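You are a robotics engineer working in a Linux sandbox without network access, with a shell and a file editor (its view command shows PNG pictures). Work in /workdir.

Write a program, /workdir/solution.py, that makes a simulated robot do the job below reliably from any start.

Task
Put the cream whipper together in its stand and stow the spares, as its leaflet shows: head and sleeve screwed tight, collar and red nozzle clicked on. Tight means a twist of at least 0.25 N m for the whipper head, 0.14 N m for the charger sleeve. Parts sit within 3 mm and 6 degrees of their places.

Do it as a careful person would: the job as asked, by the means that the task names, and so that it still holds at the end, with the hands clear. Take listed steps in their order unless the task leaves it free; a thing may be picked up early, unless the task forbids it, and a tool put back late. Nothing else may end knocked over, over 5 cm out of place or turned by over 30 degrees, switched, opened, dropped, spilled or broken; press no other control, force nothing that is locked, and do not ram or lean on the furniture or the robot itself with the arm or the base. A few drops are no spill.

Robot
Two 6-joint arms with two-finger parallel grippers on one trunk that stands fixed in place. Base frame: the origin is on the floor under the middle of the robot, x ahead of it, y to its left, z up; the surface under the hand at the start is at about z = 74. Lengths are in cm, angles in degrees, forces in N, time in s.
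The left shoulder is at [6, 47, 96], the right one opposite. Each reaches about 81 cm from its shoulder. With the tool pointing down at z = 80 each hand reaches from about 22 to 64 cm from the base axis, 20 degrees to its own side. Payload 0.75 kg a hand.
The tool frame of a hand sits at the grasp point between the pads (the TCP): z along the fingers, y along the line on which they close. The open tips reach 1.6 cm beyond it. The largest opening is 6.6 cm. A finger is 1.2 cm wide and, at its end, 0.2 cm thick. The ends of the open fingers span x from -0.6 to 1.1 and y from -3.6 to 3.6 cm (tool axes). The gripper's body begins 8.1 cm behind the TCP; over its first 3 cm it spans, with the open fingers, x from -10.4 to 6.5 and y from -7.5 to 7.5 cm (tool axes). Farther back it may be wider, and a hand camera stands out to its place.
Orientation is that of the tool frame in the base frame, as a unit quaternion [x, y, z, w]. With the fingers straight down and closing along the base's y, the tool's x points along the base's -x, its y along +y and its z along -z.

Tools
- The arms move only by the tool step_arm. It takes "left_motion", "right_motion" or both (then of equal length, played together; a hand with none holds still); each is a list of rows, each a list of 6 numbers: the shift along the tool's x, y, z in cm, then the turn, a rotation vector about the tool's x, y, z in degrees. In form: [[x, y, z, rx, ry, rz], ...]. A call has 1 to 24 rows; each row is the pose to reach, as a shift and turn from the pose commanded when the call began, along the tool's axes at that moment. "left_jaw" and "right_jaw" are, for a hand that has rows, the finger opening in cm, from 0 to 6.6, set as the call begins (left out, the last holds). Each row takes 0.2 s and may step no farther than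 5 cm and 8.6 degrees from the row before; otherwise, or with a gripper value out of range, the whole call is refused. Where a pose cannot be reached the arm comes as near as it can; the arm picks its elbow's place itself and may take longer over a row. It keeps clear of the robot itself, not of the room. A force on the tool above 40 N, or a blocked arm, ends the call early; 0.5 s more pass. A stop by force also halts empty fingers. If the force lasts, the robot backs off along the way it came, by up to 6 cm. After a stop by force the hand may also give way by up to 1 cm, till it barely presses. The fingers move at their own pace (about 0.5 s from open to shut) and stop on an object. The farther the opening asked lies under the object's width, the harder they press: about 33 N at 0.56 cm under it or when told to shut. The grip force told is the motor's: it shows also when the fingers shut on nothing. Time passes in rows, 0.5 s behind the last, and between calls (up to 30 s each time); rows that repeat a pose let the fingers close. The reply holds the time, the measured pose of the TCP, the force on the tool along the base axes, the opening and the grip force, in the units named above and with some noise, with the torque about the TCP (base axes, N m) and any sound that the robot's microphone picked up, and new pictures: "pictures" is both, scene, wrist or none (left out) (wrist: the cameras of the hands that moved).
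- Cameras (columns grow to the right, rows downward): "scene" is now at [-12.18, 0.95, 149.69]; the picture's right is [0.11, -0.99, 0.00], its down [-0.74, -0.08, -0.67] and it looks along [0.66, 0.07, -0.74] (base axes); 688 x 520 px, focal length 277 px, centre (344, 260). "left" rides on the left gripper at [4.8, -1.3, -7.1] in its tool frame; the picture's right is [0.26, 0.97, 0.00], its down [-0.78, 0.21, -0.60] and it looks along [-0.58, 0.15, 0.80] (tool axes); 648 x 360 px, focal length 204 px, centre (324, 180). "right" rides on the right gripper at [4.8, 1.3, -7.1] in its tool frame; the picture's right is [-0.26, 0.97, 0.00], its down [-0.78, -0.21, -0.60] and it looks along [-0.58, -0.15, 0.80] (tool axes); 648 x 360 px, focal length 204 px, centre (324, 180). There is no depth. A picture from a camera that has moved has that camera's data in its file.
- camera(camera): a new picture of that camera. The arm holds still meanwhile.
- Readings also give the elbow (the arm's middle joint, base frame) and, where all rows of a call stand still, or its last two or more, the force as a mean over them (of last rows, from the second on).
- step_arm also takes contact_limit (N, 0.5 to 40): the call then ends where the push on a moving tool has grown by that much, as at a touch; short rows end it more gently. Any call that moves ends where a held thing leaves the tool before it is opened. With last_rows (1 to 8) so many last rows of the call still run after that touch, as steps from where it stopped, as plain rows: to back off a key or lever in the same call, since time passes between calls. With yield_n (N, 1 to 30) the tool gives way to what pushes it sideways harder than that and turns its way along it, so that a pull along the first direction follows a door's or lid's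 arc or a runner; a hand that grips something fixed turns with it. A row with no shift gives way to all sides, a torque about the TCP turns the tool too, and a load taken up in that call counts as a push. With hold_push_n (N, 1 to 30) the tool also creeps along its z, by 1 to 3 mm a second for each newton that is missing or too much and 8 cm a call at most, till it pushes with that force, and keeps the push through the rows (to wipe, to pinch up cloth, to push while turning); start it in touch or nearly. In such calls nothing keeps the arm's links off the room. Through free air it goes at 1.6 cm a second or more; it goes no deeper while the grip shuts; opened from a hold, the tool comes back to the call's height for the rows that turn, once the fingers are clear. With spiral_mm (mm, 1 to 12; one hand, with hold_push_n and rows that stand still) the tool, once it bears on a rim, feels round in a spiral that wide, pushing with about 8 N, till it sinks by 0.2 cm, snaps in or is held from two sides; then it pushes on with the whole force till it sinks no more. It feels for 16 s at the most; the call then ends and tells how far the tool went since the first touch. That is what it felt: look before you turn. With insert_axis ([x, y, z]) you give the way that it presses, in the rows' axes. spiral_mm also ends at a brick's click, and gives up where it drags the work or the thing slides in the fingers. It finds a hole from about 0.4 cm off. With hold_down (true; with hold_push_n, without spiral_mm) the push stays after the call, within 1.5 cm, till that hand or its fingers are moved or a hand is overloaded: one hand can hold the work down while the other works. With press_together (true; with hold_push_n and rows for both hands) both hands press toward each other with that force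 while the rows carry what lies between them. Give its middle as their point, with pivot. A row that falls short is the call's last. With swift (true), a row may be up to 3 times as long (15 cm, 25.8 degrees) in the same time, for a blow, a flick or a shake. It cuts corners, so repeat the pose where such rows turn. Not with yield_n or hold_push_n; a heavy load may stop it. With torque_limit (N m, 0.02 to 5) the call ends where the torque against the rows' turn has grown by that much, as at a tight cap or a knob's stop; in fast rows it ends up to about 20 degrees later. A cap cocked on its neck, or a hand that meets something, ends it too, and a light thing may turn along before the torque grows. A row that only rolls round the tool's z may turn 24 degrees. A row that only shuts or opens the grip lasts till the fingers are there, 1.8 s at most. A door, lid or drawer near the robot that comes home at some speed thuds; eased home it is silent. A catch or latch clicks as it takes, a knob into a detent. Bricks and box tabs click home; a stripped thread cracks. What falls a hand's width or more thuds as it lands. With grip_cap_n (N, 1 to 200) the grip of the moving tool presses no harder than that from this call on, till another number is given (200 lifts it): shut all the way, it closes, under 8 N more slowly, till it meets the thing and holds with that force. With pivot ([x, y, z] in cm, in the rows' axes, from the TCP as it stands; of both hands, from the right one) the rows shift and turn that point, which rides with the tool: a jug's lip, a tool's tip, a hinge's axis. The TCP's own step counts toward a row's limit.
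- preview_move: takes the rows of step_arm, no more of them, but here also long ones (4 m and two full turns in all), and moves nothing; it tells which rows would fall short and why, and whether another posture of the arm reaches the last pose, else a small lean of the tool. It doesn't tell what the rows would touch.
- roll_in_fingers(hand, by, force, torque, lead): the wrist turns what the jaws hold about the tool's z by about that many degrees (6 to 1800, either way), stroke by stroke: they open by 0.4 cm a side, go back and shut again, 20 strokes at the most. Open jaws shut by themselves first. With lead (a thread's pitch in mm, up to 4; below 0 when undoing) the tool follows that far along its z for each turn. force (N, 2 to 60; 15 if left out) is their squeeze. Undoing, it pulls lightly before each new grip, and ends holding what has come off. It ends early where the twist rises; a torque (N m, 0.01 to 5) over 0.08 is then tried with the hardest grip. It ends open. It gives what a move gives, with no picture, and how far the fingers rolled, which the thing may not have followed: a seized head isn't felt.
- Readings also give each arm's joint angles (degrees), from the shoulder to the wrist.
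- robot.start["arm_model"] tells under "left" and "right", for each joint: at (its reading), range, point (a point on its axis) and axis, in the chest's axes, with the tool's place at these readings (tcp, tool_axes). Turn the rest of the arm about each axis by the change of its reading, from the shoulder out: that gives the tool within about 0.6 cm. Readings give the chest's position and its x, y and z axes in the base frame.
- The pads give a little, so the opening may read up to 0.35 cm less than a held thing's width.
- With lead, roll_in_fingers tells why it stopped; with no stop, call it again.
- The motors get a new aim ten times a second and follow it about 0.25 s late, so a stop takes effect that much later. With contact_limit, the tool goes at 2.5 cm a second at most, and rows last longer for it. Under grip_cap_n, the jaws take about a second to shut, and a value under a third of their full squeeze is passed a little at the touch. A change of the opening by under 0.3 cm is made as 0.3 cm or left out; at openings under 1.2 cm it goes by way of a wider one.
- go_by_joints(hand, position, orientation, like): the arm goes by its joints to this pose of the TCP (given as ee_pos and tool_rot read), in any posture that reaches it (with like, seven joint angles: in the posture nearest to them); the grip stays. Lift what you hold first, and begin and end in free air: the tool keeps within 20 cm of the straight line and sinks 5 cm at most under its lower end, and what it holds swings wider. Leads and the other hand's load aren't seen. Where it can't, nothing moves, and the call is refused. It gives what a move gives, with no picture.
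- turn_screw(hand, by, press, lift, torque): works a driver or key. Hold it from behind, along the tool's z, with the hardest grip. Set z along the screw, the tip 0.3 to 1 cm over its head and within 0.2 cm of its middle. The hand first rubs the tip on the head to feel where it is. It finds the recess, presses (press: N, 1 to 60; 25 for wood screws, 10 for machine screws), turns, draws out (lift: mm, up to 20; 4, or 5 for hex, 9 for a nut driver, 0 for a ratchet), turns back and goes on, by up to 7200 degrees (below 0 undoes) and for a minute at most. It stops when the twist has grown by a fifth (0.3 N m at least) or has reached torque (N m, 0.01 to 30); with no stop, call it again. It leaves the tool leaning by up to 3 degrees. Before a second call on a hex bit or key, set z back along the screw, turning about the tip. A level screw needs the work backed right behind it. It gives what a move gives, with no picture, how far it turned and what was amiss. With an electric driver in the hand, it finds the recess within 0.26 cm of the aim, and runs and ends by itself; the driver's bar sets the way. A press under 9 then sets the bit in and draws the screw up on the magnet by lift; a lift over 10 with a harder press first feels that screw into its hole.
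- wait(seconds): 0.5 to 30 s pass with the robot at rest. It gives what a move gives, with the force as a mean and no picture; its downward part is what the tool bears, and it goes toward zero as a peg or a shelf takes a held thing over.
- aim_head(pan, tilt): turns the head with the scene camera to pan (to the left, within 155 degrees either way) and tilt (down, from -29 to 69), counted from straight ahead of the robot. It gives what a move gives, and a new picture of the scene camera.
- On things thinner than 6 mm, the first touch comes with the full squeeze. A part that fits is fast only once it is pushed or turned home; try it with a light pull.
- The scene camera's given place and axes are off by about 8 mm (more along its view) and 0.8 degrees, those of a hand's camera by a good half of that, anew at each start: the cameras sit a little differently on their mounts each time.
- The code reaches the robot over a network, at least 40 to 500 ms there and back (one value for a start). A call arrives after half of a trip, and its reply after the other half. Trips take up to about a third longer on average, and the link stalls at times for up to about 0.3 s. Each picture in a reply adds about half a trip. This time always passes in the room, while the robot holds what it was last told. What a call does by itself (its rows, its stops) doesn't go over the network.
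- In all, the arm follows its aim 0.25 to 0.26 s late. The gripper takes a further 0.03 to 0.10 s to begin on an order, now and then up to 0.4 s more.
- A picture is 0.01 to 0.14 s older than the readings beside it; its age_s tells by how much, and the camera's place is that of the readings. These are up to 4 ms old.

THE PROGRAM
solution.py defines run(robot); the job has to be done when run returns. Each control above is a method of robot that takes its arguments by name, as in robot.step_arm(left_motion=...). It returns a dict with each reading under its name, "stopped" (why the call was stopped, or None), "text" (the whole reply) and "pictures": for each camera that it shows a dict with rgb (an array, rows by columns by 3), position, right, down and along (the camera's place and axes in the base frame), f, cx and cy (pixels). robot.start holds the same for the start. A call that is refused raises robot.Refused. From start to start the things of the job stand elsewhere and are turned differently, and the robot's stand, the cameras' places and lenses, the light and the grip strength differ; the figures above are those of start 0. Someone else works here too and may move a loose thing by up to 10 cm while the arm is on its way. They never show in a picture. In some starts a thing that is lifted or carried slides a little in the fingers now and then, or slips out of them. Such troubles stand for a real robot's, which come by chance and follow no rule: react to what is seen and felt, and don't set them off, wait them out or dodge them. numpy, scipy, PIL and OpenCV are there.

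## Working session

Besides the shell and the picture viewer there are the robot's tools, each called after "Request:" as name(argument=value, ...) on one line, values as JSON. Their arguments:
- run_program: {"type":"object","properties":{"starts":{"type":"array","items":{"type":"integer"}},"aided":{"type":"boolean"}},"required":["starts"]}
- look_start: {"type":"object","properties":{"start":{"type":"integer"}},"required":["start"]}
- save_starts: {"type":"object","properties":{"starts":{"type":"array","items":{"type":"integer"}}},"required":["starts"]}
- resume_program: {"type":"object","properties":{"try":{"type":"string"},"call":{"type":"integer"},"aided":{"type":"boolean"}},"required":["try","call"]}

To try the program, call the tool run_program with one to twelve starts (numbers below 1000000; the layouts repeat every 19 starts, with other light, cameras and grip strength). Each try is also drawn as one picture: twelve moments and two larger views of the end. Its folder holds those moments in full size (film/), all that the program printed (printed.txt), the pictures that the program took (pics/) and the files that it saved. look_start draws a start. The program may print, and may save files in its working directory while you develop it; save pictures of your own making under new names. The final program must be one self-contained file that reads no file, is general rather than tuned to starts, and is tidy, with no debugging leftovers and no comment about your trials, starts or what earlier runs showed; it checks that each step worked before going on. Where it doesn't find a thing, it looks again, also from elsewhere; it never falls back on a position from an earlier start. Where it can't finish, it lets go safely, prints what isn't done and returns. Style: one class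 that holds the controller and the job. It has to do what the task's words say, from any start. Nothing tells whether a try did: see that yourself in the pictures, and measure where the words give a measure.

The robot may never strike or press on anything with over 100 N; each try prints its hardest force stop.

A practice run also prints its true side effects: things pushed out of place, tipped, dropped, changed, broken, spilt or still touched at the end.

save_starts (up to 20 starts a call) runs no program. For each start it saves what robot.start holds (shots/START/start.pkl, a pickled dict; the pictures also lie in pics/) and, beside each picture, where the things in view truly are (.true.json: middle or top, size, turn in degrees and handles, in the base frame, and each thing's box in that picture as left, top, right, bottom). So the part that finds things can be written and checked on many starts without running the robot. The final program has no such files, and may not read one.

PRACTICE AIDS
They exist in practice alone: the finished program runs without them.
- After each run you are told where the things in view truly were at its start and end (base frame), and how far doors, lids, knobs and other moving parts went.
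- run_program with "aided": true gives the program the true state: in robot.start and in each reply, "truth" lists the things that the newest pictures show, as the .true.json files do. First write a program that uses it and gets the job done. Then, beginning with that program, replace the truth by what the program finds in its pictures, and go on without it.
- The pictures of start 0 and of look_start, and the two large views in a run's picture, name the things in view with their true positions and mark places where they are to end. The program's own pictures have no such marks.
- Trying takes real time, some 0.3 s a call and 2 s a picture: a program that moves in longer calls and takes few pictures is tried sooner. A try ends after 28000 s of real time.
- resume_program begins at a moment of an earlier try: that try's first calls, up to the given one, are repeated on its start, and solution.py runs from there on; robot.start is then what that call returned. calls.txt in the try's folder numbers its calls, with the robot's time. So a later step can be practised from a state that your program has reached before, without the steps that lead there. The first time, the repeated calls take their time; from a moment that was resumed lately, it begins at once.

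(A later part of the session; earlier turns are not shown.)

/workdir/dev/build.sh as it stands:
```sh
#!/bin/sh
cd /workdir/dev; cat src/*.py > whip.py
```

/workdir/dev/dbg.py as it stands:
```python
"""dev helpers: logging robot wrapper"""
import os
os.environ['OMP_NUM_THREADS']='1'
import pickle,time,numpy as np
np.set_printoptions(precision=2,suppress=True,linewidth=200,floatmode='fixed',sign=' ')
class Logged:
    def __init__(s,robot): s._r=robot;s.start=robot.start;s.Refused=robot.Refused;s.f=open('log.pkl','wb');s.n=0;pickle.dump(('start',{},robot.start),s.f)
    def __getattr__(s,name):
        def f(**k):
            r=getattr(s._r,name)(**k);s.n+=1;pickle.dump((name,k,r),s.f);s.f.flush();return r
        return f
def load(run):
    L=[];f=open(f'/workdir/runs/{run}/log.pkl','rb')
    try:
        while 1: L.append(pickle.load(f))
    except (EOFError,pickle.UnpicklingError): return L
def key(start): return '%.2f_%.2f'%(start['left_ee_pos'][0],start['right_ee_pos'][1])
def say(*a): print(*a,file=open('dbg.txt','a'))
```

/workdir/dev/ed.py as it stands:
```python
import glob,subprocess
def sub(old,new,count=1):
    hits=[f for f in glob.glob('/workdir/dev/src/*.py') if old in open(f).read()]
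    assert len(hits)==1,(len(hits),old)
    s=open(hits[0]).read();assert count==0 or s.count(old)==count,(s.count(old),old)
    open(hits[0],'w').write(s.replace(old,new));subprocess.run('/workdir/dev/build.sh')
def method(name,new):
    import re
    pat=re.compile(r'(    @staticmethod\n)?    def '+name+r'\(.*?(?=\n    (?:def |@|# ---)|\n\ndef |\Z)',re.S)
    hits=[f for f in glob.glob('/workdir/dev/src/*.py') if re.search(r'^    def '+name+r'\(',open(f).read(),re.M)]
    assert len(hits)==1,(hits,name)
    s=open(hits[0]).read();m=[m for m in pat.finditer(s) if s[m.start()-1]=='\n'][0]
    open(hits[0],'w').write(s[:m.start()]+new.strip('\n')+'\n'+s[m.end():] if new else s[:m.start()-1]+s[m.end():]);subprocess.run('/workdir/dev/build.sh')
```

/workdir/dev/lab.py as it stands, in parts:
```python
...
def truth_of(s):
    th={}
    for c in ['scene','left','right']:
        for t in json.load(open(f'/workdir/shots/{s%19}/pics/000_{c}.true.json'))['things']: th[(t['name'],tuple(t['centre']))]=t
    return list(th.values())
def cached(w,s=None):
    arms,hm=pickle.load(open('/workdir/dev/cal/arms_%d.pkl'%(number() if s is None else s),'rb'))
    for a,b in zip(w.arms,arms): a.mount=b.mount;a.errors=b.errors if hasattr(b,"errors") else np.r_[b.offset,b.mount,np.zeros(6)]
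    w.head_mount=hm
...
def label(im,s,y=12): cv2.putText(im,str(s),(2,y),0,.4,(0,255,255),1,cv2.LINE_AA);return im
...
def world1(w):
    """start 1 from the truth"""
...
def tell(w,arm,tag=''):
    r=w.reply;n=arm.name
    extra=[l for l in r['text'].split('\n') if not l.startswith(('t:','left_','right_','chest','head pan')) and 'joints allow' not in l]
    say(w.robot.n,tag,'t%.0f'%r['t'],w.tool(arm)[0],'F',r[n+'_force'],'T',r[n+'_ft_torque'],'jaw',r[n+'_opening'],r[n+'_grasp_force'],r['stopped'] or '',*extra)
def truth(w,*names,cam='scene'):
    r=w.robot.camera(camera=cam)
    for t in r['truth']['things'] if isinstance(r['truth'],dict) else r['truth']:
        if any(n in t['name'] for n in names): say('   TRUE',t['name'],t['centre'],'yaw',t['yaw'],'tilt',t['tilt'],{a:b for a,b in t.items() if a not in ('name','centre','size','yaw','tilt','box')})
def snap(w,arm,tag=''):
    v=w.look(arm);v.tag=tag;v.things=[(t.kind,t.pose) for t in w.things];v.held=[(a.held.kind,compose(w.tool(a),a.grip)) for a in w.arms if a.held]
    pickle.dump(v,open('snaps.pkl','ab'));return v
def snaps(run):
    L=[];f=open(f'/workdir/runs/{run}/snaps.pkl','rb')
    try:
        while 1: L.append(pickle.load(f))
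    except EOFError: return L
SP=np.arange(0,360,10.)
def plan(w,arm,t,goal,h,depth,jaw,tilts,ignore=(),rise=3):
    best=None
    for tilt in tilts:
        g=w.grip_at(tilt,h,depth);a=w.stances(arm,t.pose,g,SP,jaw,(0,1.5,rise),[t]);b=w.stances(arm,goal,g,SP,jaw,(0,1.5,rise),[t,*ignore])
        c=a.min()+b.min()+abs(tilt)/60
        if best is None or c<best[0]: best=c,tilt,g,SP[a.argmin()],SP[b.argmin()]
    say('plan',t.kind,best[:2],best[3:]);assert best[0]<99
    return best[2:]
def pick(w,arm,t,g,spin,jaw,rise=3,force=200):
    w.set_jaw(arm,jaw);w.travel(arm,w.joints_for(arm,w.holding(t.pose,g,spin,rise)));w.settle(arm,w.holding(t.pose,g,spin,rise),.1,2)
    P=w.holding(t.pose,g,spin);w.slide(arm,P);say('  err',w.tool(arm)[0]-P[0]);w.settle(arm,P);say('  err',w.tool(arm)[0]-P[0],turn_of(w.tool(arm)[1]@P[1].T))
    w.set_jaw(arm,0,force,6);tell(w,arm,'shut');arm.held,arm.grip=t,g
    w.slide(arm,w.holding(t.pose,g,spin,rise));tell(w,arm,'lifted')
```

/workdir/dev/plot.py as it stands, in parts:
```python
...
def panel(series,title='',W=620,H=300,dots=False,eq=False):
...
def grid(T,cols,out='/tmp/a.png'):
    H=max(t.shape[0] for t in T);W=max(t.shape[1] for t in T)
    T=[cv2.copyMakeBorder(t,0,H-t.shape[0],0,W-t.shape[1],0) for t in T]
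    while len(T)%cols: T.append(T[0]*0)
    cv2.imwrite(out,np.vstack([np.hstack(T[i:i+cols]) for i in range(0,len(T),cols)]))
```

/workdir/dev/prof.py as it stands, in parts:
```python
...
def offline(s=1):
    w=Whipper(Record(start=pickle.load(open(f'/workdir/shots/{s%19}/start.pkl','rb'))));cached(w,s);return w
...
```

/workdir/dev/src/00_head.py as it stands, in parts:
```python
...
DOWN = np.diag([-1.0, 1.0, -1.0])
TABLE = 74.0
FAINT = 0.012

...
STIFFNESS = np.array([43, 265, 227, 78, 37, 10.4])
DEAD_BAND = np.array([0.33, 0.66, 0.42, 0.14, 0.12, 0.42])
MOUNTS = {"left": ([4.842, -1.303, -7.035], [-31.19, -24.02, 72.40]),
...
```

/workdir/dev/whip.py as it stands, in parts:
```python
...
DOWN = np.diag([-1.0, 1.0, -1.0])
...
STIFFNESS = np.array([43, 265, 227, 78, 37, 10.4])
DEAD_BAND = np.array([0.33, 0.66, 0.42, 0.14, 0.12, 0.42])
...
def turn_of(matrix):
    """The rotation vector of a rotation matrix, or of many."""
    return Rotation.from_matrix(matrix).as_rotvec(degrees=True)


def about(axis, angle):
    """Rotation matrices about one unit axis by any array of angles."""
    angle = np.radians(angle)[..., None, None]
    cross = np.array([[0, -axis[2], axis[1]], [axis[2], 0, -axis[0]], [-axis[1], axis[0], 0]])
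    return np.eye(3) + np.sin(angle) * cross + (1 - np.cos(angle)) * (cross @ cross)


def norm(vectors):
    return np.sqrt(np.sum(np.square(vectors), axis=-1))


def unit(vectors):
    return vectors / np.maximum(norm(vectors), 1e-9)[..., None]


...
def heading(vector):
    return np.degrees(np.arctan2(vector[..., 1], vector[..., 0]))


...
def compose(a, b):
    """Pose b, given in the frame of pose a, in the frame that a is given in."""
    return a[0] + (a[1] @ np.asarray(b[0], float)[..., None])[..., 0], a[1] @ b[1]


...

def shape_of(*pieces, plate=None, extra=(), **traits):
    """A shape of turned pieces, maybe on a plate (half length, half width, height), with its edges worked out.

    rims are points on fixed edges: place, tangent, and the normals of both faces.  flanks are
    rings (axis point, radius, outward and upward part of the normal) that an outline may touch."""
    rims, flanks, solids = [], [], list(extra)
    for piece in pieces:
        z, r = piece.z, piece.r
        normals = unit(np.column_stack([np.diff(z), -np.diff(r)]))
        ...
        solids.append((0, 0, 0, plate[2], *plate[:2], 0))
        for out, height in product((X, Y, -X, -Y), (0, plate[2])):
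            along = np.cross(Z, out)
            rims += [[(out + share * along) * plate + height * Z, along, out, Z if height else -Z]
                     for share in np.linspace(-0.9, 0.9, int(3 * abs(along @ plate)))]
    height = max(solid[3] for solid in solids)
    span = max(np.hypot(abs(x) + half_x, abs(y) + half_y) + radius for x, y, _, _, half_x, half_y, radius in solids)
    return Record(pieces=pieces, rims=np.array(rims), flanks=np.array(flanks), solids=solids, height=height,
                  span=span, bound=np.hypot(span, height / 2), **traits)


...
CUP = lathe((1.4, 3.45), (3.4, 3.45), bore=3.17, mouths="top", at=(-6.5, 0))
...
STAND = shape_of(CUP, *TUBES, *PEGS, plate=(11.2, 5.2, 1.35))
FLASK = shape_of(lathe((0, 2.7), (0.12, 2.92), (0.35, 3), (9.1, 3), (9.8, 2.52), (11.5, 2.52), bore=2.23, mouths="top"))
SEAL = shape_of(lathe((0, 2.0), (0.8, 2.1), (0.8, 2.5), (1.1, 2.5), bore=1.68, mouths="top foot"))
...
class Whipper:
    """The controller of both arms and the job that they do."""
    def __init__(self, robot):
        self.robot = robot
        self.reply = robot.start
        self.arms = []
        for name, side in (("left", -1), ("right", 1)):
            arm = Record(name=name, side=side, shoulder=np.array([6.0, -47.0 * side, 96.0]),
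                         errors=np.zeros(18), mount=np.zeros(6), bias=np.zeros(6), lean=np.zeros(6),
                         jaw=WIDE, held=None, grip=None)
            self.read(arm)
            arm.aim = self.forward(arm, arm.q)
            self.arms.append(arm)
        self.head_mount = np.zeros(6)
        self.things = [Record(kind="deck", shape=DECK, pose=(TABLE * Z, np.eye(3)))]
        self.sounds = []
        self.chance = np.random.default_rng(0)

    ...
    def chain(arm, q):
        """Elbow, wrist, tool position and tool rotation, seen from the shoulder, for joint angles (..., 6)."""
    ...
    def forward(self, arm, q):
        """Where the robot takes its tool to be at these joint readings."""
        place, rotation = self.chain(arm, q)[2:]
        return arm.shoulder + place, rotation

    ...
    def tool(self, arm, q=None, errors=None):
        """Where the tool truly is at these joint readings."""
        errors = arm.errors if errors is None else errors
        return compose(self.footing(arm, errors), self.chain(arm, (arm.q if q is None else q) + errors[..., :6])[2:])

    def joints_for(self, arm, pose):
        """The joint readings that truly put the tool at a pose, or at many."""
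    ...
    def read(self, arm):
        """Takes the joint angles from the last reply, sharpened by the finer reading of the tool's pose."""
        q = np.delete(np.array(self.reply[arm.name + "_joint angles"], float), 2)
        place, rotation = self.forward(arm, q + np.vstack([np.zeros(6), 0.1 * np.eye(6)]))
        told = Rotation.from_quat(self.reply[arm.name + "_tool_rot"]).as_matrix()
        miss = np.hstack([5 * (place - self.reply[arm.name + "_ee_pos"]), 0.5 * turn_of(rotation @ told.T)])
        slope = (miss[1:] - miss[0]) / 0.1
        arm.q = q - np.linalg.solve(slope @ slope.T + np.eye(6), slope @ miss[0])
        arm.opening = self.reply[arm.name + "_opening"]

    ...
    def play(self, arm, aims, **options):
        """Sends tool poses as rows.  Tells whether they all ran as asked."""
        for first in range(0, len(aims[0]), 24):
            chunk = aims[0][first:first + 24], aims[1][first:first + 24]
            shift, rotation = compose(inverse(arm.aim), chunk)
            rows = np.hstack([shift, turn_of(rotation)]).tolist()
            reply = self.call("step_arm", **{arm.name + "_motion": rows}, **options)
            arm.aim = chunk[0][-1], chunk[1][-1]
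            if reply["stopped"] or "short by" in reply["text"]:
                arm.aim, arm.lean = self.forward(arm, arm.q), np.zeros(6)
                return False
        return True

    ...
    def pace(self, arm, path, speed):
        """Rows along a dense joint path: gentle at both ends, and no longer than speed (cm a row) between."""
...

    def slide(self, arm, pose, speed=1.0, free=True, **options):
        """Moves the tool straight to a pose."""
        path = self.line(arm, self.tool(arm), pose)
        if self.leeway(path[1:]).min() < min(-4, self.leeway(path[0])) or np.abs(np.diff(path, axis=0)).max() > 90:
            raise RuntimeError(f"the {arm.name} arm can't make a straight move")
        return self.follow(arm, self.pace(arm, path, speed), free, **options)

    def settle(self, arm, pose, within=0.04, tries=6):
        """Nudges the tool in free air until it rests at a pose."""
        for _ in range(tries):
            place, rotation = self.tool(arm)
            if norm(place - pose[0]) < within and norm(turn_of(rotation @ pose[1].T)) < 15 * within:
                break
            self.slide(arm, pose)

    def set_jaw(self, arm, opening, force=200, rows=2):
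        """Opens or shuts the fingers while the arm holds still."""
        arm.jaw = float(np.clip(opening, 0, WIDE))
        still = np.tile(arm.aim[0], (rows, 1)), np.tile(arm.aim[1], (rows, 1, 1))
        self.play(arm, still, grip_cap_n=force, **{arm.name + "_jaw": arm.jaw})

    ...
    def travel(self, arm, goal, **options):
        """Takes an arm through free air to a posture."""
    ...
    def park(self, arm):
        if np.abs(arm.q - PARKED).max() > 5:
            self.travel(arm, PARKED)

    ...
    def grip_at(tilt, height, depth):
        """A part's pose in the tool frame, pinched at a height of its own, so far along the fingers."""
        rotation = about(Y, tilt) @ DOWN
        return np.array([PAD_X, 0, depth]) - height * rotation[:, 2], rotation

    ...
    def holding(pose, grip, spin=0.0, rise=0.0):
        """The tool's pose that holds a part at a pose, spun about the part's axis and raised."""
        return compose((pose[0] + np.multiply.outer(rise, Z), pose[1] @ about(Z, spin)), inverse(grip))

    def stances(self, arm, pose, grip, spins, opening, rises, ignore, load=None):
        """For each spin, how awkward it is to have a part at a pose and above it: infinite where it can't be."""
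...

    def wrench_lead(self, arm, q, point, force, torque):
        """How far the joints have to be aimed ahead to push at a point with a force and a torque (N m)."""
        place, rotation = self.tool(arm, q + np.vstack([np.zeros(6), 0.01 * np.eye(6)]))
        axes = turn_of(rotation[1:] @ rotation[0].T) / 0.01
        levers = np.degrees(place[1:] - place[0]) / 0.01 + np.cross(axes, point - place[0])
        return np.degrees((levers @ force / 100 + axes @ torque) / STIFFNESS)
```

View /tmp/a.png

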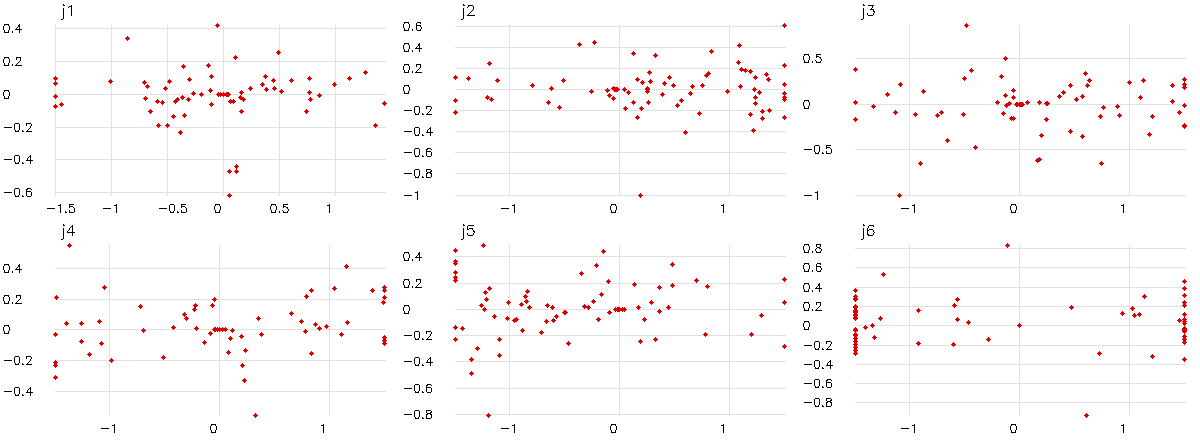

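```bash
cd /workdir && ./py - <<'E'
from ed import *
method('wrench_lead','')
method('sag','''
    def lead(self, arm, q, push=np.zeros(6)):
        """How far the soft joints have to be aimed ahead to bear their weight and to push.

        push is a force and a torque (N m) along the base axes, at the arm's point of work."""
        elbow, wrist, place, rotation = self.chain(arm, np.add.outer(np.zeros(7), q + arm.errors[:6]).swapaxes(0, -2)
                                                   + np.vstack([np.zeros(6), 0.01 * np.eye(6)]))
        push = np.asarray(push)[..., None, :]
        work = (0.06 * elbow[..., 2] + 0.08 * wrist[..., 2] + 0.4 * rotation[..., 2, 2]
                + 0.01 * ((place + rotation @ arm.point) * push[..., :3]).sum(-1))
        if arm.held:
            work += 0.01 * arm.held.shape.weight * place[..., 2]
        turned = 0.5 * np.cross(rotation[..., :1, :, :], rotation, axis=-2).sum(-1)
        work += (turned * push[..., 3:]).sum(-1)
        return np.degrees(np.degrees(work[..., 1:] - work[..., :1]) / 0.01 / STIFFNESS)
''')
sub('''np.add.outer(np.zeros(7), q + arm.errors[:6]).swapaxes(0, -2)
                                                   + np.vstack([np.zeros(6), 0.01 * np.eye(6)]))''','''(q + arm.errors[:6])[..., None, :] + 0.01 * NUDGES)''')
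sub('''q + np.vstack([np.zeros(6), 0.1 * np.eye(6)]))''','q + 0.1 * NUDGES)')
sub('TABLE = 74.0\n','NUDGES = np.vstack([np.zeros(6), np.eye(6)])\nTABLE = 74.0\n')
sub('[0.33, 0.66, 0.42, 0.14, 0.12, 0.42]','[0.29, 0.66, 0.36, 0.13, 0.09, 0.37]')
sub('''bias=np.zeros(6), lean=np.zeros(6),
                         jaw''','''push=np.zeros(6), point=np.zeros(3),
                         jaw''')
sub('''            arm.aim = self.forward(arm, arm.q)
            self.arms''','''            arm.aim = self.forward(arm, arm.q + self.lead(arm, arm.q))
            self.arms''')
sub("arm.aim, arm.lean = self.forward(arm, arm.q), np.zeros(6)","arm.aim, arm.push = self.forward(arm, arm.q + self.lead(arm, arm.q)), np.zeros(6)")
method('follow','''
    def follow(self, arm, path, push=None, **options):
        """Drives the joint readings along a path, leading each joint by its friction's dead band.

        With a push the arm is in touch, and the push grows to that on the way.  Without one it ends in
        free air, where what remains of the error tells what the motors truly aim at."""
        path = np.atleast_2d(path)
        pushes = np.linspace(arm.push, np.zeros(6) if push is None else push, len(path) + 1)[1:]
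        lean = np.clip(np.diff(np.vstack([arm.q, path]), axis=0) / 0.02, -1, 1)
        aims = path + lean * DEAD_BAND + self.lead(arm, path, pushes)
        arm.push = pushes[-1]
        ran = self.play(arm, self.forward(arm, aims), **options)
        if ran and push is None:
            arm.aim = self.forward(arm, aims[-1] - 0.55 * np.clip(path[-1] - arm.q, -3, 3))
        return ran
''')
sub("def slide(self, arm, pose, speed=1.0, free=True, **options):","def slide(self, arm, pose, speed=1.0, push=None, **options):")
sub("self.pace(arm, path, speed), free, **options)","self.pace(arm, path, speed), push, **options)")
sub("def shape_of(*pieces, plate=None, extra=(), **traits):","def shape_of(*pieces, plate=None, extra=(), weight=0.0):")
sub("bound=np.hypot(span, height / 2), **traits)","bound=np.hypot(span, height / 2), weight=weight)")
sub('''(11.5, 2.52), bore=2.23, mouths="top"))''','''(11.5, 2.52), bore=2.23, mouths="top"),
                 weight=3.0)''')
E
cat > solution.py <<'E'
import sys;sys.path.insert(0,'/workdir/dev')
from lab import *
def run(robot):
    w=Whipper(Logged(robot));cached(w);T=world1(w);L,R=w.arms
    w.park(R)
    goal=compose(T.stand.pose,(CUP.at+1.4*Z,np.eye(3)))
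    g,a,b=plan(w,L,T.flask,goal,10.5,.8,6.6,range(-40,41,10),rise=3.5)
    at=lambda:say('   at',compose(w.tool(L),g)[0]-goal[0],'%.1f'%heading(compose(w.tool(L),g)[1][:,0]),compose(w.tool(L),g)[1][:,2],'mid',compose(compose(w.tool(L),g),(5.75*Z,DOWN))[0])
    pick(w,L,T.flask,g,a,6.6);at();snap(w,L);truth(w,'flask')
    w.travel(L,w.joints_for(L,w.holding(goal,g,b,3.5)));at();w.settle(L,w.holding(goal,g,b,2.6));at();snap(w,L);truth(w,'flask')
    w.slide(L,w.holding(goal,g,b,.3),.4,[0,0,-4,0,0,0]);tell(w,L,'in');at();truth(w,'flask')
    L.point=g[0];P=w.tool(L)
    for f in (4,12,22):
        for tq in (.1,.2,.3,.45,.6):
            h=w.tool(L)[1]
            w.follow(L,np.tile(L.q,(3,1)),[0,0,-f,0,0,-tq]);tell(w,L,(f,tq));say('     turned',turn_of(w.tool(L)[1]@h.T))
    at();truth(w,'flask','stand');q=L.q;L.point=g[0]+g[1][:,2]
    for f in (2,4,7,11):
        w.follow(L,np.tile(q,(3,1)),[0,-f,-3,0,0,0]);tell(w,L,f);at();truth(w,'stand')
        if abs(compose(w.tool(L),g)[0][1]-goal[0][1])>.9: break
    w.follow(L,np.tile(L.q,(3,1)),[0,0,-3,0,0,0])
    w.set_jaw(L,6.6,rows=4);L.held=None;w.slide(L,(w.tool(L)[0]+4*Z,w.tool(L)[1]));truth(w,'flask','stand')
E
```

```text
(no output)
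```

Request:
run_program(starts=[1], aided=true)

```text
start 1: the program ran to its end; ended at 74 s after 55 calls; force stops 0; side effects: none; picture: runs/013_start1/film.png
truly, at the start (base frame, cm): whipper stand middle [50.0, 1.5, 76.3], turned -88.0 degrees; whipper flask middle [36.7, 13.1, 79.7], turned -156.0 degrees; neck seal middle [57.1, 32.2, 74.5], turned 169.0 degrees; valve pin middle [37.5, -7.9, 74.8], turned -145.0 degrees; white nozzle middle [42.1, 23.7, 75.1], turned -76.0 degrees; blue nozzle middle [35.0, 3.9, 75.1], turned 137.0 degrees; cream charger middle [36.3, -12.8, 77.2], turned -53.0 degrees; cream charger middle [52.0, -15.6, 77.2], turned 58.0 degrees; cream charger middle [41.7, -29.3, 77.2], turned 159.0 degrees; cream charger middle [30.3, -9.4, 77.2], turned 18.0 degrees; whipper head middle [32.9, 23.5, 76.6], turned 10.0 degrees; valve collar middle [41.1, 28.4, 75.0], turned 26.0 degrees; red nozzle middle [51.3, 19.8, 74.8], turned 93.0 degrees; charger sleeve middle [37.9, -2.3, 75.5], turned 39.0 degrees; charger block middle [44.0, -22.0, 76.0], turned -90.0 degrees; cacao liqueur bottle middle [44.0, -36.0, 82.0], turned -90.0 degrees
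truly, at the end (base frame, cm): whipper stand middle [48.3, -1.1, 76.3], turned -89.0 degrees; whipper flask middle [48.2, 5.4, 81.1], turned -135.0 degrees; neck seal middle [57.1, 32.2, 74.5], turned 169.0 degrees; valve pin middle [37.5, -7.9, 74.8], turned -145.0 degrees; white nozzle middle [42.1, 23.7, 75.1], turned -76.0 degrees; blue nozzle middle [35.0, 3.9, 75.1], turned 137.0 degrees; cream charger middle [36.3, -12.8, 77.2], turned -53.0 degrees; cream charger middle [52.0, -15.6, 77.2], turned 58.0 degrees; cream charger middle [41.7, -29.3, 77.2], turned 159.0 degrees; cream charger middle [30.3, -9.4, 77.2], turned 18.0 degrees; whipper head middle [32.9, 23.5, 76.6], turned 10.0 degrees; valve collar middle [41.1, 28.4, 75.0], turned 26.0 degrees; red nozzle middle [51.3, 19.8, 74.8], turned 93.0 degrees; charger sleeve middle [37.9, -2.3, 75.5], turned 39.0 degrees; whipper leaflet middle [68.1, 3.5, 87.3], turned -92.0 degrees; charger block middle [44.0, -22.0, 76.0], turned -90.0 degrees
```

```bash
cd /workdir && cat runs/013_start1/dbg.txt; ./py - <<'E'
from lab import *
for s in range(19):
    t=[t for t in truth_of(s) if 'stand' in t['name']][0];c=about(Z,t['yaw'])@[-6.5,0,0]+t['centre']
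    print(s,c[:2],'%.1f %.1f'%(norm(c[:2]-[6,47]),norm(c[:2]-[6,-47])),end=' | ')
E
```

```text
plan flask (np.float64(1.0900924449243088), -10) (np.float64(230.0), np.float64(200.0))
  err [ 0.09  0.04 -0.07]
  err [-0.06  0.02  0.03] [ 0.10  0.18  0.27]
13 shut t21 [ 37.07  13.28  85.50] F [-3.5, 3.8, 1.5] T [-0.19, -0.18, -0.05] jaw 4.95 32.8 
14 lifted t23 [ 36.85  13.41  88.22] F [1.4, -0.2, -7.9] T [-0.11, -0.05, -0.1] jaw 4.95 33.3 
   at [-13.00   4.91   1.60] 74.1 [-0.01  0.01  1.00] mid [ 36.75  12.94  82.75]
   TRUE whipper flask [36.7, 13.0, 82.5] yaw -154.0 tilt 0 {'foot_top_z': [76.8, 88.3]}
   at [-0.05 -0.04  3.80] 111.9 [-0.00  0.00  1.00] mid [ 49.69   7.98  84.95]
   at [-0.02 -0.03  2.55] 111.8 [ 0.00  0.00  1.00] mid [ 49.76   7.97  83.70]
   TRUE whipper flask [49.7, 8.0, 83.4] yaw -117.0 tilt 1 {'foot_top_z': [77.6, 89.2]}
26 in t37 [ 49.71   8.51  86.92] F [-2.3, 1.7, 4.9] T [0.16, 0.09, 0.01] jaw 4.95 32.9 
   at [ 0.10  0.13  0.29] 112.0 [ 0.00 -0.00  1.00] mid [ 49.88   8.10  81.44]
   TRUE whipper flask [49.8, 8.0, 81.2] yaw -117.0 tilt 1 {'foot_top_z': [75.4, 87.0]}
28 (4, 0.1) t39 [ 49.71   8.51  86.92] F [1.1, -1.7, 1.0] T [0.08, -0.09, 0.12] jaw 4.95 32.9 
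     turned [ 0.02 -0.04 -0.20]
29 (4, 0.2) t40 [ 49.69   8.54  86.93] F [-8.9, 8.9, -2.7] T [-0.11, -0.25, 0.08] jaw 4.95 32.8 
     turned [ 0.12 -0.02 -0.77]
30 (4, 0.3) t42 [ 49.65   8.54  86.94] F [-3.7, 4.3, -0.8] T [-0.09, -0.18, 0.08] jaw 4.95 32.2 
     turned [ 0.15 -0.10 -1.14]
31 (4, 0.45) t43 [ 49.61   8.56  86.97] F [-2.6, 2.1, -0.8] T [0.05, 0.09, 0.13] jaw 4.94 32.5 
     turned [ 0.52 -0.21 -2.05]
32 (4, 0.6) t45 [ 49.52   8.52  86.98] F [-3.6, 3.4, -0.6] T [0.01, -0.23, 0.12] jaw 4.94 32.5 
     turned [ 0.42 -0.49 -3.01]
33 (12, 0.1) t46 [ 49.53   8.55  86.98] F [0.3, 0.4, 7.8] T [0.05, -0.05, -0.09] jaw 4.94 32.2 
     turned [ 0.19 -0.08 -0.90]
34 (12, 0.2) t48 [ 49.54   8.53  86.97] F [0.5, 0.3, 6.2] T [-0.06, 0.02, 0.13] jaw 4.94 32.5 
     turned [ 0.10  0.04 -0.44]
35 (12, 0.3) t49 [ 49.54   8.49  86.97] F [-3.2, 2.6, 5.6] T [-0.22, -0.08, 0.22] jaw 4.94 32.6 
     turned [ 0.02 -0.01 -0.89]
36 (12, 0.45) t51 [ 49.52   8.46  86.98] F [-2.6, 3.3, 6.9] T [-0.18, -0.18, 0.26] jaw 4.94 32.4 
     turned [ 0.03 -0.19 -1.86]
37 (12, 0.6) t52 [ 49.49   8.43  86.97] F [-5.7, 7.0, 4.2] T [-0.27, -0.26, 0.19] jaw 4.94 33.1 
     turned [ 0.16 -0.25 -2.78]
38 (22, 0.1) t54 [ 49.51   8.50  86.97] F [-0.2, 0.4, 14.7] T [-0.28, -0.24, -0.04] jaw 4.95 33.0 
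     turned [ 0.06 -0.00 -0.60]
39 (22, 0.2) t55 [ 49.49   8.50  86.97] F [3.5, -3.6, 16.5] T [-0.12, 0.05, 0.16] jaw 4.94 32.4 
     turned [-0.09 -0.02 -0.26]
40 (22, 0.3) t57 [ 49.49   8.51  86.97] F [1.1, 0.2, 15.4] T [-0.46, -0.02, 0.43] jaw 4.94 32.5 
     turned [ 0.03 -0.09 -0.57]
41 (22, 0.45) t58 [ 49.48   8.52  86.97] F [9.1, -7.5, 15.9] T [-0.36, 0.09, 0.41] jaw 4.95 32.8 
     turned [ 0.09 -0.13 -1.10]
42 (22, 0.6) t60 [ 49.47   8.53  86.97] F [-0.4, 2.1, 15.1] T [-0.37, 0.12, 0.46] jaw 4.95 32.8 
     turned [ 0.10 -0.25 -1.98]
   at [ 0.16  0.43  0.34] 93.5 [-0.04 -0.03  1.00] mid [ 49.71   8.24  81.48]
   TRUE whipper stand [50.0, 1.5, 76.3] yaw -88.0 tilt 0 {'foot_top_z': [74.0, 78.6]}
   TRUE whipper flask [49.6, 8.0, 81.2] yaw -136.0 tilt 2 {'foot_top_z': [75.4, 87.1]}
44 2 t62 [ 49.43   8.24  86.98] F [6.4, -3.0, 1.4] T [0.26, 0.16, -0.11] jaw 4.95 32.9 
   at [ 0.19  0.07  0.36] 92.8 [-0.05 -0.03  1.00] mid [ 49.70   7.92  81.50]
   TRUE whipper stand [50.0, 1.5, 76.3] yaw -88.0 tilt 0 {'foot_top_z': [74.0, 78.6]}
46 4 t64 [ 49.43   8.02  87.02] F [2.4, 3.0, 2.4] T [0.24, 0.1, 0.07] jaw 4.95 32.9 
   at [ 0.22 -0.19  0.40] 93.3 [-0.05 -0.02  1.00] mid [ 49.72   7.68  81.54]
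   TRUE whipper stand [50.0, 1.5, 76.3] yaw -88.0 tilt 0 {'foot_top_z': [74.0, 78.6]}
48 7 t66 [ 49.25   7.47  87.17] F [-0.7, 9.3, -1.9] T [0.22, 0.0, -0.01] jaw 4.95 32.3 
   at [ 0.15 -0.82  0.55] 92.6 [-0.06 -0.02  1.00] mid [ 49.59   7.09  81.69]
   TRUE whipper stand [50.0, 1.5, 76.3] yaw -88.0 tilt 0 {'foot_top_z': [74.0, 78.6]}
50 11 t68 [ 47.54   4.82  87.33] F [1.9, 4.3, -3.4] T [0.23, -0.07, 0.26] jaw 4.98 32.5 
   at [-1.44 -3.86  0.74] 90.6 [-0.07  0.02  1.00] mid [ 47.93   4.25  81.87]
   TRUE whipper stand [48.4, -0.7, 76.3] yaw -88.0 tilt 0 {'foot_top_z': [74.0, 78.6]}
   TRUE whipper stand [48.3, -1.1, 76.3] yaw -89.0 tilt 0 {'foot_top_z': [74.0, 78.6]}
   TRUE whipper flask [48.2, 5.4, 81.1] yaw -135.0 tilt 0 {'foot_top_z': [75.4, 86.9]}
0 [ 45.73  22.08] 46.9 79.7 | 1 [ 49.77   8.00] 58.6 70.3 | 2 [ 47.71   8.70] 56.6 69.6 | 3 [ 40.11   9.50] 50.7 66.0 | 4 [51.32 -0.65] 65.8 64.8 | 5 [ 51.41  12.80] 56.9 75.1 | 6 [ 42.99  12.30] 50.7 69.9 | 7 [ 49.84   4.97] 60.7 68.0 | 8 [ 50.17  16.28] 53.8 77.2 | 9 [42.71 -2.25] 61.4 57.9 | 10 [ 50.00  22.00] 50.6 81.8 | 11 [ 52.09  21.20] 52.8 82.3 | 12 [ 51.03  17.90] 53.6 79.0 | 13 [ 51.15   9.58] 58.6 72.4 | 14 [ 46.42  15.06] 51.5 74.1 | 15 [ 52.70   8.20] 60.7 72.3 | 16 [ 51.03   8.10] 59.5 71.2 | 17 [ 48.34  22.23] 49.0 81.2 | 18 [ 48.79  18.80] 51.2 78.5 | 
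```

```bash
cd /workdir
cat >> dev/lab.py <<'E'
def at(w,arm,goal):
    p=compose(w.tool(arm),arm.grip);say('     at',p[0]-goal[0],'yaw %.1f'%heading(p[1][:,0]),'lean',np.degrees(p[1][:2,2]))
def put(w,arm,goal,spin,rise,f=3,jaw=None,name=None):
    g=arm.grip;t=arm.held;arm.point=g[0]
    w.travel(arm,w.joints_for(arm,w.holding(goal,g,spin,rise+1)));w.settle(arm,w.holding(goal,g,spin,rise));at(w,arm,goal);snap(w,arm,t.kind);truth(w,name or t.kind,cam=arm.name)
    say('   expect',compose(compose(w.tool(arm),g),(t.shape.height/2*Z,DOWN))[0])
    w.slide(arm,w.holding(goal,g,spin),.3,[0,0,-f,0,0,0]);tell(w,arm,'in');at(w,arm,goal);t.pose=compose(w.tool(arm),g)
    if jaw: release(w,arm,jaw);truth(w,name or t.kind,cam=arm.name)
def release(w,arm,jaw,rise=3):
    w.follow(arm,np.tile(arm.q,(2,1)),np.zeros(6));w.set_jaw(arm,jaw,rows=4);arm.held=None;P=w.tool(arm);w.slide(arm,(P[0]+rise*Z,P[1]))
E
cat > solution.py <<'E'
import sys;sys.path.insert(0,'/workdir/dev')
from lab import *
def run(robot):
    w=Whipper(Logged(robot));cached(w);T=world1(w);L,R=w.arms;I=np.eye(3)
    w.park(R)
    goal=compose(T.stand.pose,(CUP.at+1.4*Z,I))
    g,a,b=plan(w,L,T.flask,goal,10.8,1,6.6,range(-40,41,10),rise=3.5)
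    pick(w,L,T.flask,g,a,6.6);put(w,L,goal,b,2.5,4,6.6)
    top=(np.r_[T.flask.pose[0][:2],86.9],I);goal=(top[0]-.8*Z,I)
    g,a,b=plan(w,L,T.seal,goal,.9,1.1,6.6,range(-40,41,10),[T.flask])
    pick(w,L,T.seal,g,a,6.2,force=5);put(w,L,goal,b,1.3,3,6.4)
    goal=(top[0]-1*Z,I)
    best=None
    for tilt in (-30,-20,20,30):
        g=w.grip_at(tilt,1.3,.9);A=w.stances(L,T.head.pose,g,SP,6.6,(0,3),[T.head])+np.where(np.abs(np.sin(np.radians(SP)))<.6,99,0);B=w.stances(L,goal,g,SP,6.6,(0,3),[T.head,T.flask,T.seal])
        say(tilt,A.min(),SP[B<99])
        if best is None or A.min()+B.min()<best[0]: best=A.min()+B.min(),g,SP[A.argmin()],SP[B.argmin()],tilt
    _,g,a,b,tilt=best;say(tilt,a,b)
    pick(w,L,T.head,g,a,6.6)
    best=None
    for tilt in (-80,-70,-60,60,70,80):
      for h in (5,6.5):
        gh=w.grip_at(tilt,h,.6);A=w.stances(R,T.flask.pose,gh,SP,6.6,(0,),[T.flask,T.seal]);say(tilt,h,A.min(),SP[A<99])
        if best is None or A.min()-abs(tilt)/30<best[0]: best=A.min()-abs(tilt)/30,gh,SP[A.argmin()]
    P=w.holding((T.flask.pose[0],I),best[1],best[2]+heading(T.flask.pose[1][:,0]));P0=P[0]-5*unit(P[1][:,2]*[1,1,0]),P[1]
    w.travel(R,w.joints_for(R,P0));w.settle(R,P0,.1);w.slide(R,P);w.settle(R,P);w.set_jaw(R,0,rows=5);tell(w,R,'holds');snap(w,R);truth(w,'flask')
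    put(w,L,goal,b,1.8,4);truth(w,'head','seal','flask',cam='left');snap(w,L);snap(w,R)
    pickle.dump((w.arms,w.things,T,b),open('/workdir/dev/state_a.pkl','wb'));say('calls',w.robot.n)
E
```

```text
(no output)
```

Request:
run_program(starts=[1], aided=true)

```text
start 1: the program crashed; ended at 93 s after 50 calls; force stops 3, the hardest at 54 N; side effects: cw bottle is still touched; picture: runs/014_start1/film.png
truly, at the start (base frame, cm): whipper stand middle [50.0, 1.5, 76.3], turned -88.0 degrees; whipper flask middle [36.7, 13.1, 79.7], turned -156.0 degrees; neck seal middle [57.1, 32.2, 74.5], turned 169.0 degrees; valve pin middle [37.5, -7.9, 74.8], turned -145.0 degrees; white nozzle middle [42.1, 23.7, 75.1], turned -76.0 degrees; blue nozzle middle [35.0, 3.9, 75.1], turned 137.0 degrees; cream charger middle [36.3, -12.8, 77.2], turned -53.0 degrees; cream charger middle [52.0, -15.6, 77.2], turned 58.0 degrees; cream charger middle [41.7, -29.3, 77.2], turned 159.0 degrees; cream charger middle [30.3, -9.4, 77.2], turned 18.0 degrees; whipper head middle [32.9, 23.5, 76.6], turned 10.0 degrees; valve collar middle [41.1, 28.4, 75.0], turned 26.0 degrees; red nozzle middle [51.3, 19.8, 74.8], turned 93.0 degrees; charger sleeve middle [37.9, -2.3, 75.5], turned 39.0 degrees; charger block middle [44.0, -22.0, 76.0], turned -90.0 degrees; cacao liqueur bottle middle [44.0, -36.0, 82.0], turned -90.0 degrees
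truly, at the end (base frame, cm): whipper stand middle [50.0, 1.5, 76.3], turned -88.0 degrees; whipper flask middle [38.5, 19.1, 80.4], turned 115.0 degrees; neck seal middle [57.2, 32.1, 74.5], turned 173.0 degrees; valve pin middle [37.5, -7.9, 74.8], turned -145.0 degrees; white nozzle middle [42.1, 23.7, 75.1], turned -76.0 degrees; blue nozzle middle [35.0, 3.9, 75.1], turned 137.0 degrees; cream charger middle [36.3, -12.8, 77.2], turned -53.0 degrees; cream charger middle [52.0, -15.6, 77.2], turned 58.0 degrees; cream charger middle [41.7, -29.3, 77.2], turned 159.0 degrees; cream charger middle [30.3, -9.4, 77.2], turned 18.0 degrees; whipper head middle [32.9, 23.5, 76.6], turned 10.0 degrees; valve collar middle [41.1, 28.4, 75.0], turned 26.0 degrees; red nozzle middle [51.3, 19.8, 74.8], turned 93.0 degrees; charger sleeve middle [37.9, -2.3, 75.5], turned 39.0 degrees; brass jigger middle [34.0, -44.5, 77.7], turned -90.0 degrees; blue curacao bottle middle [44.0, -44.5, 82.0], turned -90.0 degrees
Traceback (most recent call last):
  File "solution.py", line 19, in run
    pick(w,L,T.head,g,a,6.6)
    ~~~~^^^^^^^^^^^^^^^^^^^^
  File "/workdir/dev/lab.py", line 94, in pick
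    w.set_jaw(arm,jaw);w.travel(arm,w.joints_for(arm,w.holding(t.pose,g,spin,rise)));w.settle(arm,w.holding(t.pose,g,spin,rise),.1,2)
                       ~~~~~~~~^^^^^^^^^^^^^^^^^^^^^^^^^^^^^^^^^^^^^^^^^^^^^^^^^^^^^
  File "/workdir/dev/whip.py", line 478, in travel
    raise RuntimeError(f"the {arm.name} arm is held up on its way")
RuntimeError: the left arm is held up on its way
```

```bash
cd /workdir && cat runs/014_start1/dbg.txt; tail -n 3 runs/014_start1/calls.txt | cut -c1-200; cat > dev/sn.py <<'E'
from prof import *
import sys
V=snaps(sys.argv[1]);sel=eval(sys.argv[2]) if len(sys.argv)>2 else range(len(V))
grid([label(np.clip(255*(V[i].rgb[::-1,::-1,::-1][:,124:524]/255.)**.75,0,255).astype(np.uint8).copy(),'%d %s'%(i,V[i].tag)) for i in sel],3)
E
./py dev/sn.py 014_start1
```

```text
plan flask (np.float64(1.0865327438873666), 10) (np.float64(160.0), np.float64(50.0))
  err [ 0.13 -0.02  0.12]
  err [-0.03 -0.01 -0.02] [-0.29  0.31 -0.14]
9 shut t16 [ 36.83  13.19  85.84] F [-4.5, 5.3, 0.6] T [-0.08, -0.12, 0.04] jaw 4.95 32.6 
10 lifted t17 [ 36.84  13.12  88.87] F [0.4, 0.2, -7.8] T [-0.07, -0.1, 0.04] jaw 4.95 32.7 
     at [ 0.09 -0.13  2.80] yaw -38.4 lean [-0.11  0.13]
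   TRUE whipper flask [50.1, 7.7, 84.0] yaw 162.0 tilt 1 {'foot_top_z': [78.2, 89.8]}
   expect [ 49.85   7.88  83.95]
20 in t31 [ 49.92   7.99  87.22] F [-0.7, 0.8, 4.1] T [-0.11, 0.12, -0.03] jaw 4.95 32.7 
     at [ 0.03  0.11 -0.02] yaw -37.7 lean [-0.06 -0.13]
   TRUE whipper flask [49.8, 8.1, 81.1] yaw 163.0 tilt 0 {'foot_top_z': [75.4, 86.9]}
plan seal (np.float64(2.5545009781298833), -10) (np.float64(320.0), np.float64(110.0))
  err [-0.05 -0.05  0.03]
  err [ 0.02 -0.07 -0.04] [-0.21 -0.10 -0.12]
36 shut t59 [ 56.67  32.64  75.87] F [4.8, -2.1, 0.9] T [-0.06, -0.12, 0.08] jaw 2.73 4.9 
37 lifted t62 [ 56.78  32.63  78.96] F [1.6, -1.6, 0.0] T [0.04, 0.1, 0.02] jaw 2.09 0.1 stopped in row 5 (left hand): the held thing left the tool; the commanded pose is now the measured one stopped in row 5 (left hand): the held thing left the tool; the commanded pose is now the measured one
     at [ 0.03 -0.00  1.28] yaw 109.7 lean [-0.02  0.21]
   TRUE neck seal [57.2, 32.1, 74.5] yaw 173.0 tilt 0 {'foot_top_z': [74.0, 75.1]}
   expect [ 49.84   8.11  87.93]
42 in t70 [ 49.58   8.77  87.55] F [0.8, -0.7, 2.7] T [0.04, 0.13, -0.09] jaw 0.0 0.1 
     at [-0.06  0.19 -0.48] yaw 110.3 lean [ 0.35 -0.45]
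   TRUE neck seal [57.2, 32.1, 74.5] yaw 173.0 tilt 0 {'foot_top_z': [74.0, 75.1]}
-30 1.5218105062343654 [  60.00   70.00   80.00   90.00  100.00  110.00  120.00  130.00  150.00  160.00  170.00  180.00  190.00  200.00  210.00  220.00]
-20 1.461418584784052 [  60.00   70.00   80.00   90.00  100.00  110.00  120.00  130.00  150.00  160.00  170.00  180.00  190.00  200.00  210.00  220.00]
20 1.458349149378131 [   0.00   10.00   20.00   30.00   40.00  240.00  250.00  260.00  270.00  280.00  290.00  300.00  310.00  320.00  330.00  340.00  350.00]
30 1.5181394160044333 [   0.00   10.00   20.00   30.00   40.00  240.00  250.00  260.00  270.00  280.00  290.00  300.00  310.00  320.00  330.00  340.00  350.00]
20 50.0 320.0
48 88.9 s step_arm
49 90.6 s step_arm
50 92.5 s step_arm
```

View /tmp/a.png

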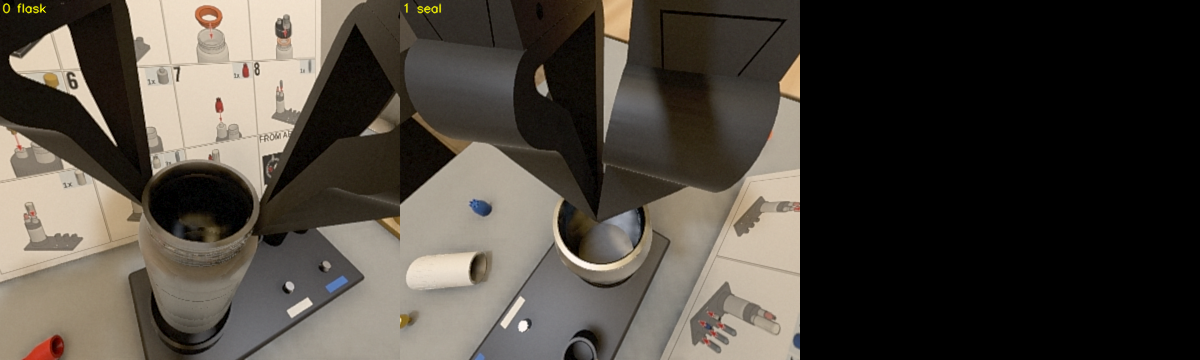

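```bash
cd /workdir && cat > solution.py <<'E'
import sys;sys.path.insert(0,'/workdir/dev')
from lab import *
def run(robot):
    w=Whipper(Logged(robot));cached(w,1);L,R=w.arms
    w.park(R);q=np.array([40,35,50,10,80,20.]);w.travel(L,q);D=[]
    qa=q+w.lead(L,q)
    seq=[0]*3+list(np.arange(0,1.6,.1))+[1.5]*3+list(np.arange(1.5,-.9,-.1))+[-.8]*3
    for s in seq:
        w.play(L,w.forward(L,np.tile(qa+s,(1,1))));D.append((s,L.q-q,w.reply['t']))
    pickle.dump(D,open('d.pkl','wb'))
E
./py - <<'E'
from prof import *
L=load('014_start1');w=offline()
for i in range(10,20):
    n,k,r=L[i]
    if n!='step_arm': continue
    w.reply=r;w.read(w.arms[0]);print(i,len(k['left_motion']),np.array(k['left_motion'][-1]),w.arms[0].q,w.tool(w.arms[0])[0])
E
```

```text
10 5 [-0.80 -0.36 -3.88  0.76 -1.17  0.07] [ 53.01  22.29  93.57 -13.69  58.38  59.22] [ 36.84  13.12  88.87]
11 8 [-13.14  -4.40   2.16   5.49   0.56  39.43] [43.73 44.71 50.19 -5.28 74.37  4.31] [ 49.84   7.96  91.05]
12 3 [ 0.52 -0.12  1.52  0.16  0.74  0.37] [43.72 44.99 51.73 -5.19 72.33  3.92] [ 49.87   7.90  89.99]
13 1 [-0.28  0.02 -0.22  0.10 -0.27 -0.08] [43.70 45.58 51.08 -5.18 72.99  3.83] [ 49.86   7.93  89.72]
14 1 [-0.23  0.06 -0.86  0.14 -0.93 -0.11] [43.55 45.67 50.92 -4.70 72.64  3.59] [ 49.98   7.81  89.74]
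15 1 [ 0.23 -0.49 -0.16 -0.26  0.36 -0.11] [43.55 45.68 50.90 -5.02 72.91  4.19] [ 49.99   7.95  89.74]
16 1 [-0.03 -0.15 -0.01  0.29 -0.15  0.92] [43.64 45.70 51.36 -4.92 72.66  3.89] [ 49.83   7.92  89.46]
17 1 [-0.37  0.50 -0.48 -0.35 -0.64 -0.28] [43.64 45.65 50.39 -4.88 73.31  3.40] [ 49.96   7.80  90.04]
```

Request:
run_program(starts=[1], aided=true)

```text
start 1: the program ran to its end; ended at 59 s after 51 calls; force stops 0; side effects: none; picture: runs/015_start1/film.png
truly, at the start (base frame, cm): whipper stand middle [50.0, 1.5, 76.3], turned -88.0 degrees; whipper flask middle [36.7, 13.1, 79.7], turned -156.0 degrees; neck seal middle [57.1, 32.2, 74.5], turned 169.0 degrees; valve pin middle [37.5, -7.9, 74.8], turned -145.0 degrees; white nozzle middle [42.1, 23.7, 75.1], turned -76.0 degrees; blue nozzle middle [35.0, 3.9, 75.1], turned 137.0 degrees; cream charger middle [36.3, -12.8, 77.2], turned -53.0 degrees; cream charger middle [52.0, -15.6, 77.2], turned 58.0 degrees; cream charger middle [41.7, -29.3, 77.2], turned 159.0 degrees; cream charger middle [30.3, -9.4, 77.2], turned 18.0 degrees; whipper head middle [32.9, 23.5, 76.6], turned 10.0 degrees; valve collar middle [41.1, 28.4, 75.0], turned 26.0 degrees; red nozzle middle [51.3, 19.8, 74.8], turned 93.0 degrees; charger sleeve middle [37.9, -2.3, 75.5], turned 39.0 degrees; charger block middle [44.0, -22.0, 76.0], turned -90.0 degrees; cacao liqueur bottle middle [44.0, -36.0, 82.0], turned -90.0 degrees
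truly, at the end (base frame, cm): whipper stand middle [50.0, 1.5, 76.3], turned -88.0 degrees; whipper flask middle [36.7, 13.1, 79.7], turned -156.0 degrees; neck seal middle [57.1, 32.2, 74.5], turned 169.0 degrees; valve pin middle [37.5, -7.9, 74.8], turned -145.0 degrees; white nozzle middle [42.1, 23.7, 75.1], turned -76.0 degrees; blue nozzle middle [35.0, 3.9, 75.1], turned 137.0 degrees; cream charger middle [36.3, -12.8, 77.2], turned -53.0 degrees; cream charger middle [52.0, -15.6, 77.2], turned 58.0 degrees; cream charger middle [41.7, -29.3, 77.2], turned 159.0 degrees; cream charger middle [30.3, -9.4, 77.2], turned 18.0 degrees; whipper head middle [32.9, 23.5, 76.6], turned 10.0 degrees; valve collar middle [41.1, 28.4, 75.0], turned 26.0 degrees; red nozzle middle [51.3, 19.8, 74.8], turned 93.0 degrees; charger sleeve middle [37.9, -2.3, 75.5], turned 39.0 degrees; whipper leaflet middle [68.1, 3.5, 87.3], turned -92.0 degrees; brass jigger middle [34.0, -44.5, 77.7], turned -90.0 degrees
```

```bash
cd /workdir && ./py - <<'E'
from prof import *
D=pickle.load(open('runs/015_start1/d.pkl','rb'));s=[d[0] for d in D];q=np.array([d[1] for d in D])
grid([panel([(s,q[:,j])],'j%d'%(j+1),400,260) for j in range(6)],3);print(np.diff([d[2] for d in D])[:5])
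E
```

```text
[ 1.00  1.10  1.00  1.10  1.10]
```

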